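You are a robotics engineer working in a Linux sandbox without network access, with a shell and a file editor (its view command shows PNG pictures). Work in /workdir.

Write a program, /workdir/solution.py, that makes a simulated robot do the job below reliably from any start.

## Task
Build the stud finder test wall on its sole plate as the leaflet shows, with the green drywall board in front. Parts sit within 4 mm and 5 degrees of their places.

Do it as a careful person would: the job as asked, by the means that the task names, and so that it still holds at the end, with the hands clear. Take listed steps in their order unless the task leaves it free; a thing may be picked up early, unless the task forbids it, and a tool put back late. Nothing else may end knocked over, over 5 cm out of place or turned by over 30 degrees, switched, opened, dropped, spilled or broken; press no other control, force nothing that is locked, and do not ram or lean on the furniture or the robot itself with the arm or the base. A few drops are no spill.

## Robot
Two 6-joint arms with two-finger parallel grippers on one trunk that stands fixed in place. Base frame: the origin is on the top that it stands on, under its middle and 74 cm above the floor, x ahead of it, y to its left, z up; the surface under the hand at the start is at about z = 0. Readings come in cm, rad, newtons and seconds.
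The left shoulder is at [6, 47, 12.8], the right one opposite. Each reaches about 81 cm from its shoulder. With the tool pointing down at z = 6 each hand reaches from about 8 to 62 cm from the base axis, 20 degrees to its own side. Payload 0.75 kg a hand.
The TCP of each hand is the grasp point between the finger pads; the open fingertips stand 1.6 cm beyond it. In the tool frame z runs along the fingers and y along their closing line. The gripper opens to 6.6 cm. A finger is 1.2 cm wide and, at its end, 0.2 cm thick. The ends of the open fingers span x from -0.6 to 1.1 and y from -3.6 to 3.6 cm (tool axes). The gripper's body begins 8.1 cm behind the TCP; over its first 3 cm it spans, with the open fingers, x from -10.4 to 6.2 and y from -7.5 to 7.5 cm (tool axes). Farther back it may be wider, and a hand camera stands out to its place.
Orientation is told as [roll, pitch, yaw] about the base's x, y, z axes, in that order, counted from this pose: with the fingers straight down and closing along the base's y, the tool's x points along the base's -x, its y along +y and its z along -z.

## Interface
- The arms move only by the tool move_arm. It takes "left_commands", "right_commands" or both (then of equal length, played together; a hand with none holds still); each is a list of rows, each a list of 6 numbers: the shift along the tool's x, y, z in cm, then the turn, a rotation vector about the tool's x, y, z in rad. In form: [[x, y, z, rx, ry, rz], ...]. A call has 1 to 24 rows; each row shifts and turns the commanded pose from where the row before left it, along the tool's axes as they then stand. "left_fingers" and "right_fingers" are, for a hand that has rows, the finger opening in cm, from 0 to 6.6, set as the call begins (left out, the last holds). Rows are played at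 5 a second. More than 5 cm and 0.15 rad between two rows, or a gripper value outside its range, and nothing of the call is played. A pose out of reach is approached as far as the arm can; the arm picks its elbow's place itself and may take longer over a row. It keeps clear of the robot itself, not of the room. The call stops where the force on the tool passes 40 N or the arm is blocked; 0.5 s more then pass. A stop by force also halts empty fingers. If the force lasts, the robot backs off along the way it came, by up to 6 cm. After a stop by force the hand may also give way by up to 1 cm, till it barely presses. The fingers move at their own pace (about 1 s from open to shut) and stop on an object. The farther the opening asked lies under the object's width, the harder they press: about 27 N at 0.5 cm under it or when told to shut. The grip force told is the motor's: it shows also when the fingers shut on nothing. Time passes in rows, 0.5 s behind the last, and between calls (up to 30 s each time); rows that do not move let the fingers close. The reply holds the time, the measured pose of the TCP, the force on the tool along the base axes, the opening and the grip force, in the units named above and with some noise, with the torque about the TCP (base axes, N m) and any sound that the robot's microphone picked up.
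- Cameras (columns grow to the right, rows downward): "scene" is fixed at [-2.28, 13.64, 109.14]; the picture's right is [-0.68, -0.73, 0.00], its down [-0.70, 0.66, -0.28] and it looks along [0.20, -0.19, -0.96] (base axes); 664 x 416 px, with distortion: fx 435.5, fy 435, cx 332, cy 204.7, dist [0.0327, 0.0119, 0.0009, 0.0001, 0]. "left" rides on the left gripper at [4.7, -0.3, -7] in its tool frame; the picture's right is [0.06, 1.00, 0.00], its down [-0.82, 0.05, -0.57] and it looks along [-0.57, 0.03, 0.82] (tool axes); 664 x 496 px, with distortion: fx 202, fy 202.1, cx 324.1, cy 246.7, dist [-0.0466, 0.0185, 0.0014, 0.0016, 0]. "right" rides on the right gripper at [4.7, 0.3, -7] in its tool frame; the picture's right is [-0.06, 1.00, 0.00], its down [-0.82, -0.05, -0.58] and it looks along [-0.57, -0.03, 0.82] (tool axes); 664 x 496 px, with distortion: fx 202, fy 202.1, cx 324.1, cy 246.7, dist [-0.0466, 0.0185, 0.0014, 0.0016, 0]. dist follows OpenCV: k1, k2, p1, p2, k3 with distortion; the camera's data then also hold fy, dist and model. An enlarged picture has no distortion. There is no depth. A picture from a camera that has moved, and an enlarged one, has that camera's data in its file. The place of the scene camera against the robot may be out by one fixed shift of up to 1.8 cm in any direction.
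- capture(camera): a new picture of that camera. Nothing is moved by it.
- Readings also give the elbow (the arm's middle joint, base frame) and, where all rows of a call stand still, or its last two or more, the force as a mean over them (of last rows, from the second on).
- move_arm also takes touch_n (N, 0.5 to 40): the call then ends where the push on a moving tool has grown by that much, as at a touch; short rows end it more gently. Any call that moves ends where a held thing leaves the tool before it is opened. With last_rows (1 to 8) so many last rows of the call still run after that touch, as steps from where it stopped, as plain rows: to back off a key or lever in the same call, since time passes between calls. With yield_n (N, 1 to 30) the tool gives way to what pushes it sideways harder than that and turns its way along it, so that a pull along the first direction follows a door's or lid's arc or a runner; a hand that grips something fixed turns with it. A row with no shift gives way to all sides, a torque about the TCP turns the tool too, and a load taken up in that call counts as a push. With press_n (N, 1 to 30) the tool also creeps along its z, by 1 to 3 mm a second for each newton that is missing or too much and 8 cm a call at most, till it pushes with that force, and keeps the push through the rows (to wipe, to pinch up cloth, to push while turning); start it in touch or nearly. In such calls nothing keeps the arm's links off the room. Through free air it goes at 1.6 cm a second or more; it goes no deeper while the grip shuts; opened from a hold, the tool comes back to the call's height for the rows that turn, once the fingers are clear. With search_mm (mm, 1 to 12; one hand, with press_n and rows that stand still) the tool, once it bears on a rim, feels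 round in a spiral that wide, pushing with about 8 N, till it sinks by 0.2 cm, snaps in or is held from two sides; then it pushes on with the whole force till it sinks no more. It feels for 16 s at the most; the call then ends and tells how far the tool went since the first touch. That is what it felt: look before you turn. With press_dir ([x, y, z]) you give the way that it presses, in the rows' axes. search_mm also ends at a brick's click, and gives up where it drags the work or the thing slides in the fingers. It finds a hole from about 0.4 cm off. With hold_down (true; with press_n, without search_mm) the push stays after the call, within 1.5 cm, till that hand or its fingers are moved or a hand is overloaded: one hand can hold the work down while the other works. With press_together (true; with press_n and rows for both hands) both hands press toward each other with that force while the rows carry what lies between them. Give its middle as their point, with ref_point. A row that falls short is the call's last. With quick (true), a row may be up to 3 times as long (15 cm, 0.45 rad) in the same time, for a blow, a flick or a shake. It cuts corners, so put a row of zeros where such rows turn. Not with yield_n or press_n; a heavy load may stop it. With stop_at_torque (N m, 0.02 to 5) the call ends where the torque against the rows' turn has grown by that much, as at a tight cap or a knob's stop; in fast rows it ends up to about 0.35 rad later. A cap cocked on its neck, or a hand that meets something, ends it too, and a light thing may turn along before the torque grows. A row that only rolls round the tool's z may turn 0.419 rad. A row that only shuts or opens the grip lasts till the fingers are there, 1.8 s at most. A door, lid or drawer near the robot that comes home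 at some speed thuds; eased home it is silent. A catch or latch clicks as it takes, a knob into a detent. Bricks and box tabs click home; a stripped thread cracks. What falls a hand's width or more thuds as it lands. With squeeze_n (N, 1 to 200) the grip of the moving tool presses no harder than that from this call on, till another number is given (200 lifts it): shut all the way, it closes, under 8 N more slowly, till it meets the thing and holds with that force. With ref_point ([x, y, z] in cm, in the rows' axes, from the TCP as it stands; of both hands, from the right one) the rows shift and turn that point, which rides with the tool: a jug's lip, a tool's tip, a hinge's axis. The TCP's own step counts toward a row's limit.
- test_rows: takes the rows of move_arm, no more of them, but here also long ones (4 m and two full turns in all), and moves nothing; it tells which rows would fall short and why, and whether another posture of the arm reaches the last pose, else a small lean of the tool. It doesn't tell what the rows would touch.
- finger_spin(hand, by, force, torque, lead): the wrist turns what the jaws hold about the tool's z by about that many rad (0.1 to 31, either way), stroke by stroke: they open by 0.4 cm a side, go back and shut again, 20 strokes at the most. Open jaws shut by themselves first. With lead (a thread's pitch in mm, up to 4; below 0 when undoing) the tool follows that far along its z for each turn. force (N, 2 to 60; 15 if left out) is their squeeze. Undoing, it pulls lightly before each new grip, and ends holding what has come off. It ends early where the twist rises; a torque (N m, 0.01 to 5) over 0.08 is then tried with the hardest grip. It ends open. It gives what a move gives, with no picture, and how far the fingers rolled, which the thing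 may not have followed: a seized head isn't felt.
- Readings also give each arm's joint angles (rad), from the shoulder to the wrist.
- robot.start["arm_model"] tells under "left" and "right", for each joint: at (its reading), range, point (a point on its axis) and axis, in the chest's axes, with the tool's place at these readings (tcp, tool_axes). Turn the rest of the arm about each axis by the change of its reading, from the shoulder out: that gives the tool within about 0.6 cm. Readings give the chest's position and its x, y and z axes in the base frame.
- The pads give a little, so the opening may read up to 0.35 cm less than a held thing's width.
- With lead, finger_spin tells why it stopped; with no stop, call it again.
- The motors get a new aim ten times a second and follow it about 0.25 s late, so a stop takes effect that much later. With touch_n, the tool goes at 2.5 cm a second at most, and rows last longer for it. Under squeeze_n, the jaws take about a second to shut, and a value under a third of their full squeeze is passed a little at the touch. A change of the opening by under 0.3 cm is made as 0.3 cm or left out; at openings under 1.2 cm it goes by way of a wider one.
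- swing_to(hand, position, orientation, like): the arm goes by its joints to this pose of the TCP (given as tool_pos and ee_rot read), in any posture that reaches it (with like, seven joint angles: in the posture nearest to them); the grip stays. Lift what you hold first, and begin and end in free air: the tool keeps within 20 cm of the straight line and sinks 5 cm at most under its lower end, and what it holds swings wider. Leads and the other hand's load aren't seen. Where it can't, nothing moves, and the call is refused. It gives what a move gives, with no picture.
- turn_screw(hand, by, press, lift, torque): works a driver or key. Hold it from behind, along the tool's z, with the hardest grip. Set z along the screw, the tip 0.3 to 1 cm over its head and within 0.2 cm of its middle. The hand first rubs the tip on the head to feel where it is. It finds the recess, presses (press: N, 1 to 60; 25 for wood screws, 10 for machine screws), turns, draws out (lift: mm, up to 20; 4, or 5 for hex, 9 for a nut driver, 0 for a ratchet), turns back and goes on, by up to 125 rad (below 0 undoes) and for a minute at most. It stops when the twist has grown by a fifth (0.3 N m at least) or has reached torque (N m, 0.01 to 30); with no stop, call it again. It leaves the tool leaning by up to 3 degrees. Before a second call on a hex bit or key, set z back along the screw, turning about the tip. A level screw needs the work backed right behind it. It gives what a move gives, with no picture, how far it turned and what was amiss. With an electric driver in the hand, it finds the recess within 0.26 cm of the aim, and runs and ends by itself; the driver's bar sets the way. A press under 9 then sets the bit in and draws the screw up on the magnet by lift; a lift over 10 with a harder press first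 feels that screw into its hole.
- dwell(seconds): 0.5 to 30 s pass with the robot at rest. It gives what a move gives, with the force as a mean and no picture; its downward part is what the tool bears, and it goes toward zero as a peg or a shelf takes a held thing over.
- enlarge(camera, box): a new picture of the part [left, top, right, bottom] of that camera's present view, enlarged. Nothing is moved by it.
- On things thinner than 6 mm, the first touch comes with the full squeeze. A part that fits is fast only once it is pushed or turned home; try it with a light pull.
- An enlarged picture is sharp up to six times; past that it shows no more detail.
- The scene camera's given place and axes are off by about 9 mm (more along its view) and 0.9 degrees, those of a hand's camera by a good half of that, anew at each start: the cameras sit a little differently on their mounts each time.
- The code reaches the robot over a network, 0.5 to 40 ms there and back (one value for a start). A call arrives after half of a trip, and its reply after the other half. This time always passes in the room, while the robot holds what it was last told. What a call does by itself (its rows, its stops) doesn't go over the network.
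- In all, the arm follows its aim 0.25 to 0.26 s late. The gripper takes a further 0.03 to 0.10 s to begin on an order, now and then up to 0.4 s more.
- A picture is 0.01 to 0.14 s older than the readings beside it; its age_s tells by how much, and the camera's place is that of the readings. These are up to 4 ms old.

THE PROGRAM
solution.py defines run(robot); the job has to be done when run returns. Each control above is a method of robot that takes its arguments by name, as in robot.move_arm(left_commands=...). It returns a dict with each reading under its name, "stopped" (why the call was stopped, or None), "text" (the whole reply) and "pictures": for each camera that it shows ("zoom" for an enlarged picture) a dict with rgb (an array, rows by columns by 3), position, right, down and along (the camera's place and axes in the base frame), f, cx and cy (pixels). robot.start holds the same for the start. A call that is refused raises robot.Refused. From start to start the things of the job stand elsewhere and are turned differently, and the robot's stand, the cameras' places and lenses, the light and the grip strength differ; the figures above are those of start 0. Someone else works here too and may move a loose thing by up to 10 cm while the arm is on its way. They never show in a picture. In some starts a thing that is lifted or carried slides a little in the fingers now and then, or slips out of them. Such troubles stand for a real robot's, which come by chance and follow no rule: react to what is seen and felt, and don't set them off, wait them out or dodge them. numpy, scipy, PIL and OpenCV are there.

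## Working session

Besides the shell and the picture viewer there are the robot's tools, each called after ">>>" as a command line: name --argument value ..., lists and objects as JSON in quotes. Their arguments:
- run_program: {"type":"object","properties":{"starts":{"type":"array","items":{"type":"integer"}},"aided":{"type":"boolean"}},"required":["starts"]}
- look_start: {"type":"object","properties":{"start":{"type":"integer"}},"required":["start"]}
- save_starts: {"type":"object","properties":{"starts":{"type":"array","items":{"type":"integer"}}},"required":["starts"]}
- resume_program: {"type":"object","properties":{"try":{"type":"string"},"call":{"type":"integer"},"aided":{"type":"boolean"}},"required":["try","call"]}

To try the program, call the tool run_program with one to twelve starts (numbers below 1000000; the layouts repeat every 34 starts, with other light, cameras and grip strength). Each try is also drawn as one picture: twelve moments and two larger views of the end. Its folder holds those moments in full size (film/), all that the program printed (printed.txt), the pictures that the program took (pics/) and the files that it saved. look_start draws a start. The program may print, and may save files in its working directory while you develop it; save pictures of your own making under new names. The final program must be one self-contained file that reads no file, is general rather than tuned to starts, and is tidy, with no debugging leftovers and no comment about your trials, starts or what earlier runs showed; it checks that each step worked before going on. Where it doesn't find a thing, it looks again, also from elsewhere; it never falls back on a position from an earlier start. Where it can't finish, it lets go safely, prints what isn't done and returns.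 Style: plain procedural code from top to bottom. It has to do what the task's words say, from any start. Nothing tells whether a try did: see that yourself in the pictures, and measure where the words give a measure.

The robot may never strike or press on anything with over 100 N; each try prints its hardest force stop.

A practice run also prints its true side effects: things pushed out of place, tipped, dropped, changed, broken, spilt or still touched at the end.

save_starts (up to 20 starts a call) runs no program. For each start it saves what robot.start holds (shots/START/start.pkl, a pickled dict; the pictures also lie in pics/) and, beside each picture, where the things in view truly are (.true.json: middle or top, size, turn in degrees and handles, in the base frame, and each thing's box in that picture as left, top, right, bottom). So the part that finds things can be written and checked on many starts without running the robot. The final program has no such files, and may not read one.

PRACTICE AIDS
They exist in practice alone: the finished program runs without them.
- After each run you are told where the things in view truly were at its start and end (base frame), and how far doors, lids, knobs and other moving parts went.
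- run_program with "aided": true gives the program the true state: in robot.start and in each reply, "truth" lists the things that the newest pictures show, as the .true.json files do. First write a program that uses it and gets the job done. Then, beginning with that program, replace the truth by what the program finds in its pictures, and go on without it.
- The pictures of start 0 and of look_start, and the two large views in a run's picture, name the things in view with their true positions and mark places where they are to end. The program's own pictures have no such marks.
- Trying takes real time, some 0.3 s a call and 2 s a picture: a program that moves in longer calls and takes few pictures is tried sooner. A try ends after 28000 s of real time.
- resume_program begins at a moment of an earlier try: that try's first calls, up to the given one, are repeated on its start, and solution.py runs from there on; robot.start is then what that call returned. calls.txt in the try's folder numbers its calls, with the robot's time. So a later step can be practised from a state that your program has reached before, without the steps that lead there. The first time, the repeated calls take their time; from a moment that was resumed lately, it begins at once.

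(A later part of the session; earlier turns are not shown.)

```bash
cd /workdir && cat dev/debug.py dev/lib.py dev/mock.py dev/mk1.py dev/rs.py dev/rw.py
```

```text
# ================================================================ development hooks
import pickle, time, traceback, copy, os
np.set_printoptions(precision=2, suppress=True, linewidth=200)
DBG = dict(calls=0, pics=0, log=None, truth={}, moves=[], t0=time.time(), world=None, n=0, base=0)

def say(*a):
    if DBG["log"] is None: DBG["log"] = open("log.txt", "w")
    print("[%d p%d]" % (DBG["calls"] + DBG["base"], DBG["pics"]), *a, file=DBG["log"], flush=True)

class Spy:
    def __init__(s, robot): s.r = robot; s.start = robot.start; s.Refused = robot.Refused
    def __getattr__(s, k):
        def f(**kw):
            r = getattr(s.r, k)(**kw); DBG["calls"] += 1; DBG["pics"] += len(r.get("pictures") or {})
            if "left_wrist_force" in r: DBG["force"] = {h: np.array(r[h + "_wrist_force"]) for h in HANDS}
            if r.get("stopped"): say("STOPPED", k, r["stopped"])
            t = r.get("text", "")
            for line in t.split("\n"):
                if any(x in line.lower() for x in ("sound", "thud", "short", "click", "heard")): say("TEXT", line[:200])
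            if r.get("truth"): DBG["truth"] = r["truth"]
            return r
        return f

def snapshot(world, tag, extra=None):
    w = {k: v for k, v in world.items() if k != "robot"}
    w["arms"] = {h: dict(a, picture=dict(a.get("picture", {}), rgb=None)) for h, a in world["arms"].items()}
    for k in ("things", "last seen"): w[k] = {n: (dict(t, shape=None) if n in KITNAMES else t) for n, t in world[k].items()}
    os.makedirs("snap", exist_ok=True)
    pickle.dump((w, DBG["pics"], extra), open("snap/%04d_%s.pkl" % (DBG["calls"] + DBG["base"], tag), "wb"))
KITNAMES = list(kit()) + ["sole plate"]

def rel(world, name):
    t = world["things"][name]; seat = world["things"]["sole plate"]["T"] @ shift(*world["places"][name])
    E = inverse(seat) @ t["T"]; s = "foot %s lean %s" % (E[:3, 3], E[:2, 2] / DEG)
    if t["shape"]["kind"] != "pipe": s += " yaw %.1f" % ((yaw_of(E) / DEG + 90) % 180 - 90)
    return s

def true_of(world, name):
    t = world["things"][name]; c = apply(t["T"], (0, 0, {"stud": 6.65}.get(t["shape"]["kind"], t["shape"]["boxes"][0][0][2])))
    tr = DBG["truth"]; tr = tr["things"] if isinstance(tr, dict) and "things" in tr else tr
    k = [x for x in tr if x["name"] == name.rstrip(" 12")]
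    if not k: return ""
    x = min(k, key=lambda x: np.linalg.norm(c - x["centre"]))
    return "| true %s est-true %s tilt %s" % (np.array(x["centre"]), c - x["centre"], x.get("tilt"))

def hook(fn, before=None, after=None):
    old = globals()[fn]
    def new(*a, **k):
        if before: before(*a, **k)
        try: r = old(*a, **k)
        except Trouble as e:
            say("TROUBLE in", fn, e); raise
        if after: after(r, *a, **k)
        return r
    globals()[fn] = new

def _watch_after(r, world, name, hands=HANDS, afresh=False):
    t = world["things"][name]; so = world["things"]["sole plate"]
    g = ""
    if t.get("hand") and DBG.get("grip") is not None:
        d = untwist(shift(*-PAD) @ t["grip"] @ inverse(DBG["grip"]) @ shift(*PAD)); g = "dgrip %s %s" % (d[:3], np.round(d[3:] / DEG, 1))
    say(" watch" + ("*" if afresh else " ") + str(len(hands)), rel(world, name), "m %d/%d sole %d/%d" % (t["matched"], t["seen"], so["matched"], so["seen"]), g, true_of(world, name))
def _watch_before(world, name, *a, **k):
    snapshot(world, "watch", ((name,) + a, k)); DBG["grip"] = world["things"][name].get("grip")
def _sight_before(world, hand, name, reach):
    snapshot(world, "sight", (hand, name, reach)); DBG["old"] = world["things"][name]["T"]; DBG["oldtool"] = tool_of(world["arms"][hand])
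def _sight_after(r, world, hand, name, reach):
    t = world["things"][name]; d = apply(inverse(tool_of(world["arms"][hand])), middle_of(t)) - apply(inverse(DBG["oldtool"]), middle_of(dict(t, T=DBG["old"])))
    say(" sight moved", d, "m %d/%d" % (t["matched"], t["seen"]), true_of(world, name))
def _steer_before(*a, **k): DBG["c0"] = DBG["calls"]
def _after(tag):
    def f(r, world, name, T, *a, **k):
        t = world["things"][name]; seat = world["things"]["sole plate"]["T"] @ shift(*world["places"][name])
        say(" %s %.2f (%d)" % (tag, T[2, 3] - seat[2, 3], DBG["calls"] - DBG["c0"]), rel(world, name), "Fz %.0f" % DBG["force"][t["hand"]][2])
    return f
def _play_after(r, world, hand, aims, opening=None, **k):
    a = world["arms"][hand]; DBG["moves"].append((DBG["calls"], hand, np.array(aims), a["q"], a["play"], DBG["force"][hand]))
def _dip_before(*a, **k): DBG["c0"] = DBG["calls"]; DBG["dips"] = DBG.get("dips", 0) + 1
hook("watch", _watch_before, _watch_after)
hook("sight", _sight_before, _sight_after)
hook("steer", _steer_before, _after("steer"))
hook("dip", _dip_before, _after("dip"))
hook("play", None, _play_after)
hook("choose", None, lambda r, world, name: say("CHOOSE", name, r[0], "lean %.0f" % np.degrees(np.arccos(-r[1][2, 2])), "pad", apply(r[1], PAD), "to", r[2][:3, 3], r[3], "t=%.0f" % (time.time() - DBG["t0"])))
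hook("pick", None, lambda r, world, name, hand, hold: say("PICK opening %.2f" % world["arms"][hand]["opening"]))
hook("post", None, lambda r, world, hand, name, T: say(" post", hand, "eye-work", apply(inverse(world["things"]["sole plate"]["T"]) @ tool_of(world["arms"][hand]), world["arms"][hand]["mount"][:3, 3]) - world["places"][name]))
hook("enter", lambda *a: DBG.update(dips=0, p0=DBG["pics"]), lambda r, world, name, seat, gate: say("ENTERED", name, gate, "dips", DBG["dips"], "pics", DBG["pics"] - DBG["p0"]))
hook("put_back", lambda world, name: say("PUT BACK", name))
def _stock_before(world): DBG.update(world=world); snapshot(world, "stock")
hook("take_stock", _stock_before, lambda r, world: say("STOCK", {n: tuple(np.round(middle_of(t), 1).tolist()) + (round(float(t.get("evidence", 0)), 1),) for n, t in world["things"].items() if n in kit() and not t.get("seated")}))
hook("fit_part", lambda world, name: snapshot(world, "part", name), lambda r, world, name: say("SEATED", name, rel(world, name), true_of(world, name)))
_run = run
def run(robot):
    try: _run(Spy(robot))
    except Exception:
        say(traceback.format_exc()); print(traceback.format_exc()[-400:])
    say("END t=%.0f" % (time.time() - DBG["t0"]))
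    pickle.dump(DBG["moves"], open("moves.pkl", "wb"))
_route = route
def route(world, hand, goal, opening, gap):
    try: return _route(world, hand, goal, opening, gap)
    except Trouble:
        a = world["arms"][hand]; b, p = obstacles(world, hand), outline_of_hand(world, hand, opening); q = joints_for(a, goal)
        say("ROUTE", hand, bearings(hand, tool_of(a)), bearings(hand, goal), a["q"], q, "gaps", clearance(a, a["q"], p, b), None if np.isnan(q).any() else clearance(a, q, p, b)); snapshot(world, "route", (hand, goal, opening)); raise
import sys,glob,pickle,json,time
sys.path.insert(0,'/workdir/dev')
for _f in sorted(glob.glob('/workdir/src/*.py')): exec(compile(open(_f).read(),_f,'exec'))
from mont import mont
np.set_printoptions(precision=2,suppress=True,linewidth=200)
def loadlog(f):
    L=pickle.load(open(f,'rb'))
    for d in L:
        for p in d.get('pics',{}).values(): p['rgb']=cv2.imdecode(np.frombuffer(p['rgb'],np.uint8),1)[:,:,::-1].copy()
    return L
def loadpic(f):
    c=json.load(open(f[:-4]+'.json')); c['rgb']=cv2.imread(f)[:,:,::-1].copy(); return c
def camT(c):
    U,_,V=np.linalg.svd(np.stack([c['right'],c['down'],c['along']],1)); return pose(U@V,c['position'])
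def toolT(r,h): return pose(Rotation.from_euler('xyz',r[h+'_ee_rot']).as_matrix()@np.diag([-1.,1,-1]),r[h+'_tool_pos'])
def overlay(view,things,s=2,box=None,blockers=()):
    im=view['image'].clip(0,255).astype(np.uint8)[:,:,::-1].copy(); im[view['depth']==0]//=2; im[view['depth']==0]+=np.uint8((40,0,0))
    im=cv2.resize(im,None,fx=s,fy=s,interpolation=cv2.INTER_CUBIC)
    for t in things:
        f=find_edges(view,t,[o for o in things if o is not t]+list(blockers),2*view.get('zoom',1))
        if not f: continue
        e,w,P,g=edge_errors(view,t,f,1.)
        for u,ok in zip((pixel_of(view,P)+.5)*s-.5,(w>.02)&(abs(e)<.8*view.get('zoom',1))):
            cv2.circle(im,(int(u[0]*16),int(u[1]*16)),int(10+3*s),(0,255,0) if ok else (0,0,255),-1,cv2.LINE_AA,4)
    if box is not None: im=im[int(box[1]*s):int(box[3]*s),int(box[0]*s):int(box[2]*s)]
    return im
def truth(s): return json.load(open(f'/workdir/shots/{s}/pics/000_scene.true.json'))['things']
def start(s): return pickle.load(open(f'/workdir/shots/{s}/start.pkl','rb'))
SOLES=pickle.load(open('/workdir/dev/soles.pkl','rb'))
def true_things(s):
    out={}; k=0
    for t in truth(s%34):
        n=t['name']; c=t['centre']; y=t['yaw']*DEG; z=t['foot_top_z'][0]
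        if n=='pine stud': k+=1; out[f'pine stud {k}']=dict(shape=stud_shape('pine'),T=flat(c[0],c[1],0,y))
        elif n=='steel stud': out[n]=dict(shape=stud_shape('steel'),T=flat(c[0],c[1],0,y))
        elif n=='top plate': out[n]=dict(shape=plate_shape(),T=flat(c[0],c[1],0,y))
        elif n=='copper pipe': out[n]=dict(shape=pipe_shape('copper',.8,.68),T=flat(c[0],c[1],.6,y))
        elif n=='white pipe': out[n]=dict(shape=pipe_shape('white',1.225,1.),T=flat(c[0],c[1],.6,y))
        elif n=='blue conduit': out[n]=dict(shape=pipe_shape('blue',.8,.62),T=flat(c[0],c[1],.6,y))
        elif n=='drywall board': out[n]=dict(shape=board_shape('green'),T=flat(c[0],c[1],.8,y))
        elif n=='plywood board': out[n]=dict(shape=board_shape('plywood'),T=flat(c[0],c[1],.8,y))
        elif 'leaflet' in n: out['leaflet']=dict(shape=leaflet_shape(),T=flat(c[0],c[1],0,y))
    out['sole plate']=dict(shape=sole_shape(),T=flat(*SOLES[s%34],0,-90*DEG))
    return out
def pics_of(d): return sorted([f for f in glob.glob(d+'/pics/*.png') if '/000_' not in f],key=lambda f:int(f.split('/')[-1].split('_')[0]))
class Replay:
    class Refused(Exception): pass
    def __init__(s,d,p): s.fs=pics_of(d); s.p=p
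    def capture(s,camera): s.p+=1; return dict(pictures={camera:loadpic(s.fs[s.p-1])})
    def enlarge(s,camera,box): s.p+=1; return dict(pictures={'zoom':loadpic(s.fs[s.p-1])})
def load_snap(f):
    d=f.split('/snap/')[0]; w,p,ex=pickle.load(open(f,'rb')); K=dict(kit(),**{'sole plate':sole_shape()})
    for n,t in list(w['things'].items())+list(w.get('last seen',{}).items()):
        if n in K: t['shape']=K[n]
    for h,a in w['arms'].items(): a['picture']=loadpic(f'{d}/pics/000_{h}.png')
    w['robot']=Replay(d,p); return w,ex
# kinematic stand-in for the robot, for checking plans offline
from lib import *
class Mock:
    class Refused(Exception): pass
    def __init__(s,n):
        s.start=start(n%34); s.T={h:read_tool(s.start,h) for h in HANDS}; s.o={h:6.6 for h in HANDS}; s.q={h:solve(h,s.T[h]) for h in HANDS}; s.calls=0; s.rows=0; s.width={}
    def follow(s,h):
        q=solve(h,s.T[h]); q=q+droop(q); s.q[h]=np.clip(s.q[h],q-FRICTION*1.15,q+FRICTION*1.15)
    def reply(s):
        s.calls+=1; r=dict(stopped=None,text='')
        for h in HANDS:
            s.follow(h); T=links(h,s.q[h])[2]
            r[h+'_tool_pos']=T[:3,3]; r[h+'_ee_rot']=Rotation.from_matrix((T@DOWN)[:3,:3]).as_euler('xyz'); r[h+'_opening']=max(s.o[h],s.width.get(h,0)); r[h+'_wrist_force']=[0,0,0]
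        return r
    def swing_to(s,hand,position,orientation,like=None):
        s.T[hand]=pose(Rotation.from_euler('xyz',orientation).as_matrix(),position)@DOWN; return s.reply()
    def move_arm(s,**k):
        for h in HANDS:
            rows=k.get(h+'_commands',[]); assert len(rows)<=24; s.rows+=len(rows)
            for r in rows:
                assert np.linalg.norm(r[:3])<=5 and np.linalg.norm(r[3:])<=.15,r
                s.T[h]=s.T[h]@twist(np.array(r)); s.follow(h)
            if h+'_fingers' in k: s.o[h]=k[h+'_fingers']
        return s.reply()
    def capture(s,camera): return dict(pictures=s.start['pictures'])
# whole program on the kinematic mock with perfect sight
import lib,os,sys
from lib import *
from mock import Mock
os.makedirs('/tmp/mk',exist_ok=True); os.chdir('/tmp/mk')
def take_stock(world):
    if 'sole plate' in world['things']: raise RuntimeError('restock')
    tt=true_things(S); world['things']['sole plate']=tt.pop('sole plate')
    if 'leaflet' not in tt: tt['leaflet']=dict(shape=leaflet_shape(),T=flat(55,SOLES[S][1]+8,0,-90*DEG))
    for n,t in tt.items(): remember(world,n,t)
def sight(world,hand,name,reach):
    world['things'][name].update(matched=0,seen=0); return True
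def watch(world,name,hands=HANDS,afresh=False):
    for n in(name,'sole plate'): world['things'][n].update(matched=0,seen=0)
def calibrate_mount(world,hand):
    arm=world['arms'][hand]; st=world['robot'].start
    arm['picture']=st['pictures'][arm['hand']]; arm['mount']=arm['told mount']=inverse(read_tool(st,arm['hand']))@camera_pose(arm['picture'])
_pick=lib.pick
def pick(world,name,hand,hold):
    lib.W=width_in(world['things'][name]['shape'],hold)-.08; return _pick(world,name,hand,hold)
class M(Mock):
    def move_arm(s,**k):
        for h in HANDS:
            if k.get(h+'_fingers')==0: k[h+'_fingers']=lib.W
        return Mock.move_arm(s,**k)
for f in(take_stock,sight,watch,calibrate_mount,pick): setattr(lib,f.__name__,f)
exec(compile(open('/workdir/dev/debug.py').read().replace('"log.txt"','"log%d.txt"%os.getpid()'),'debug','exec'),lib.__dict__); lib.snapshot=lambda *a:None
for S in map(int,sys.argv[1:]):
    r=M(S); t=time.time(); lib.run(r); print(S,'calls',r.calls,'rows',r.rows,'%.0fs'%(time.time()-t),flush=True)
import lib
from lib import *
def resight(f):
    w,ex=load_snap(f); hand,name,reach=ex; V=[]; f0=lib.fit; T0=w['things'][name]['T']
    def fit(views,things,*a): f0(views,things,*a); V.append((views[0],things[name]))
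    lib.fit=fit
    try: lib.sight(w,*ex)
    except Trouble as e: print(e)
    lib.fit=f0; v,t=V[-1]; print(name,t['matched'],t['seen'],'view moved',untwist(inverse(v['prior'])@v['T'])*[1,1,1,57,57,57],'thing',untwist(inverse(T0)@t['T'])*[1,1,1,57,57,57],'sd',np.sqrt(np.diag(v['cov']))*[1,1,1,57,57,57])
    return w,v,t,name
if __name__=='__main__':
    ims=[]
    for a in sys.argv[1:]:
        d,c=a.split(':'); w,v,t,n=resight(glob.glob('/workdir/runs/%s/snap/%04d_sight.pkl'%(d,int(c)))[0])
        ims.append(overlay(v,[t],1.5,blockers=[o for k,o in w['things'].items() if k!=n]))
    cv2.imwrite('/tmp/m1.png',mont(ims,2,.8))
import lib
from lib import *
def rewatch(f,old=False):
    w,ex=load_snap(f); S=w['things']['sole plate']['T']
    if old:
        for n,t in w['things'].items():
            if t.get('seated'):
                E=inverse(S)@t['T']; E[:2,3]*=.9895; E[2,3]=FLOOR+(SHOULDER_Z if n=='top plate' else 0); t['T']=S@E
    V=[]; R=[]; name=ex[0][0]; r0=lib.refit
    def refit(*a):
        r=r0(*a); R.append(r); t=r[1][name]; E=inverse(S@shift(*w['places'][name]))@t['T']
        print('   trial',t['matched'],t['seen'],E[:3,3],E[:2,2]/DEG); return r
    lib.refit=refit; t0=time.time()
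    try: lib.watch(w,*ex[0],**(dict(afresh=True) if old else ex[1]))
    except Trouble as e: print(e)
    lib.refit=r0; print('%.1fs'%(time.time()-t0))
    v,wall=max(R,key=lambda r:merit(r[1][name]))
    return w,v,wall
if __name__=='__main__':
    ims=[]
    for a in sys.argv[2:]:
        w,vs,T=rewatch(glob.glob('/workdir/runs/%s/snap/%04d_watch.pkl'%(sys.argv[1],int(a)))[0],sys.argv[1].startswith('012'))
        print({k:(int(t['matched']),t['seen']) for k,t in T.items()})
        ims+=[overlay(v,list(T.values()),1.5) for v in vs]
    cv2.imwrite('/tmp/m1.png',mont(ims,2,1/1.3))
```

```bash
cd /workdir/dev && python rs.py 014_start2:563 014_start2:569 014_start16:636; ls ../runs/014_start2/snap | tail -40 | tr '\n' ' '; grep -n "plywood" ../runs/014_start2/log.txt | head; ls ../runs
```

```text
plywood board 60 106 view moved [ 0.02  0.    0.13 -0.16 -0.01  0.02] thing [ 0.25 -0.12  0.   -0.39  0.   -0.09] sd [0.27 0.22 0.3  0.62 0.46 0.45]
plywood board 93 122 view moved [-0.    0.07  0.32 -0.38 -0.14  0.04] thing [ 0.69 -0.69  0.   -3.12 -0.01  0.44] sd [0.26 0.24 0.25 0.58 0.45 0.46]
the plywood board is no longer where it was
plywood board 59 136 view moved [ 0.01  0.    0.02 -0.02  0.01 -0.  ] thing [ 0.06 -0.32  0.03 -0.56  0.   -1.26] sd [0.24 0.22 0.28 0.59 0.42 0.46]
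0543_watch.pkl 0550_watch.pkl 0556_watch.pkl 0561_part.pkl 0563_sight.pkl 0566_sight.pkl 0569_sight.pkl 0576_watch.pkl 0581_watch.pkl 0585_watch.pkl 0591_watch.pkl 0597_watch.pkl 0606_watch.pkl 0616_watch.pkl 0626_watch.pkl 0637_watch.pkl 0646_watch.pkl 0654_watch.pkl 0663_watch.pkl 0672_watch.pkl 0679_watch.pkl 0687_watch.pkl 0698_watch.pkl 0703_watch.pkl 0713_watch.pkl 0721_watch.pkl 0729_watch.pkl 0738_watch.pkl 0755_watch.pkl 0772_watch.pkl 0774_watch.pkl 0779_watch.pkl 0783_watch.pkl 0786_stock.pkl 0810_stock.pkl 0832_stock.pkl 0854_stock.pkl 0876_stock.pkl 0898_stock.pkl 0920_stock.pkl 3:[27 p10] STOCK {'leaflet': (62.5, 1.5, 1.1, 1.2), 'top plate': (27.1, 33.7, 0.9, 3.0), 'drywall board': (41.0, -36.5, 7.3, 1.4), 'plywood board': (46.6, -34.2, 7.3, 1.0), 'pine stud 1': (18.8, 11.3, 5.7, 2.0), 'pine stud 2': (42.4, 13.9, 5.7, 0.9), 'copper pipe': (18.8, -13.7, 8.5, 2.0), 'blue conduit': (16.3, -26.5, 8.5, 2.0), 'white pipe': (17.6, -20.1, 8.5, 2.0), 'steel stud': (39.4, 21.7, 5.7, 1.3)}
13:[71 p23] STOCK {'leaflet': (62.3, 1.6, 1.1, 1.4), 'top plate': (27.1, 33.6, 0.9, 3.7), 'drywall board': (40.9, -36.5, 7.3, 1.2), 'pine stud 2': (42.4, 13.8, 5.7, 1.4), 'copper pipe': (18.8, -13.7, 8.5, 1.4), 'blue conduit': (16.2, -26.6, 8.5, 2.5), 'white pipe': (17.5, -20.2, 8.5, 2.8), 'steel stud': (39.5, 21.7, 5.6, 1.9), 'plywood board': (46.5, -34.3, 7.3, 1.2), 'pine stud 1': (17.4, 12.3, 5.7, 1.9)}
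100:[272 p89] STOCK {'leaflet': (62.4, 1.6, 1.1, 1.4), 'drywall board': (41.0, -36.5, 7.3, 1.6), 'plywood board': (46.6, -34.3, 7.3, 1.1), 'copper pipe': (18.8, -13.8, 8.5, 2.1), 'blue conduit': (16.3, -26.5, 8.5, 2.6), 'white pipe': (17.5, -20.2, 8.5, 2.8), 'top plate': (30.6, 28.9, 0.9, 4.1)}
223:[561 p175] CHOOSE plywood board right lean 10 pad [ 0.   0.  12.2] to [33.55 -3.26  1.2 ] True t=1029
325:[776 p225] TROUBLE in watch the plywood board is not where it should be
326:[776 p225] TROUBLE in watch the plywood board is not where it should be
327:[776 p225] TROUBLE in enter the plywood board is not where it should be
328:[780 p226] TROUBLE in watch the plywood board is not where it should be
329:[780 p226] PUT BACK plywood board
330:[784 p227] TROUBLE in watch the plywood board is not where it should be
003_start4
004_start4
005_start4
006_start4
007_start4
008_start0
008_start4
009_start11
009_start7
010_start0
010_start11
010_start12
010_start14
010_start18
010_start25
010_start26
010_start3
010_start7
010_start9
011_start0
011_start11
011_start14
011_start18
011_start3
011_start7
011_start9
012_start16
012_start2
013_start2
014_start12
014_start16
014_start2
014_start7
015_start7
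```

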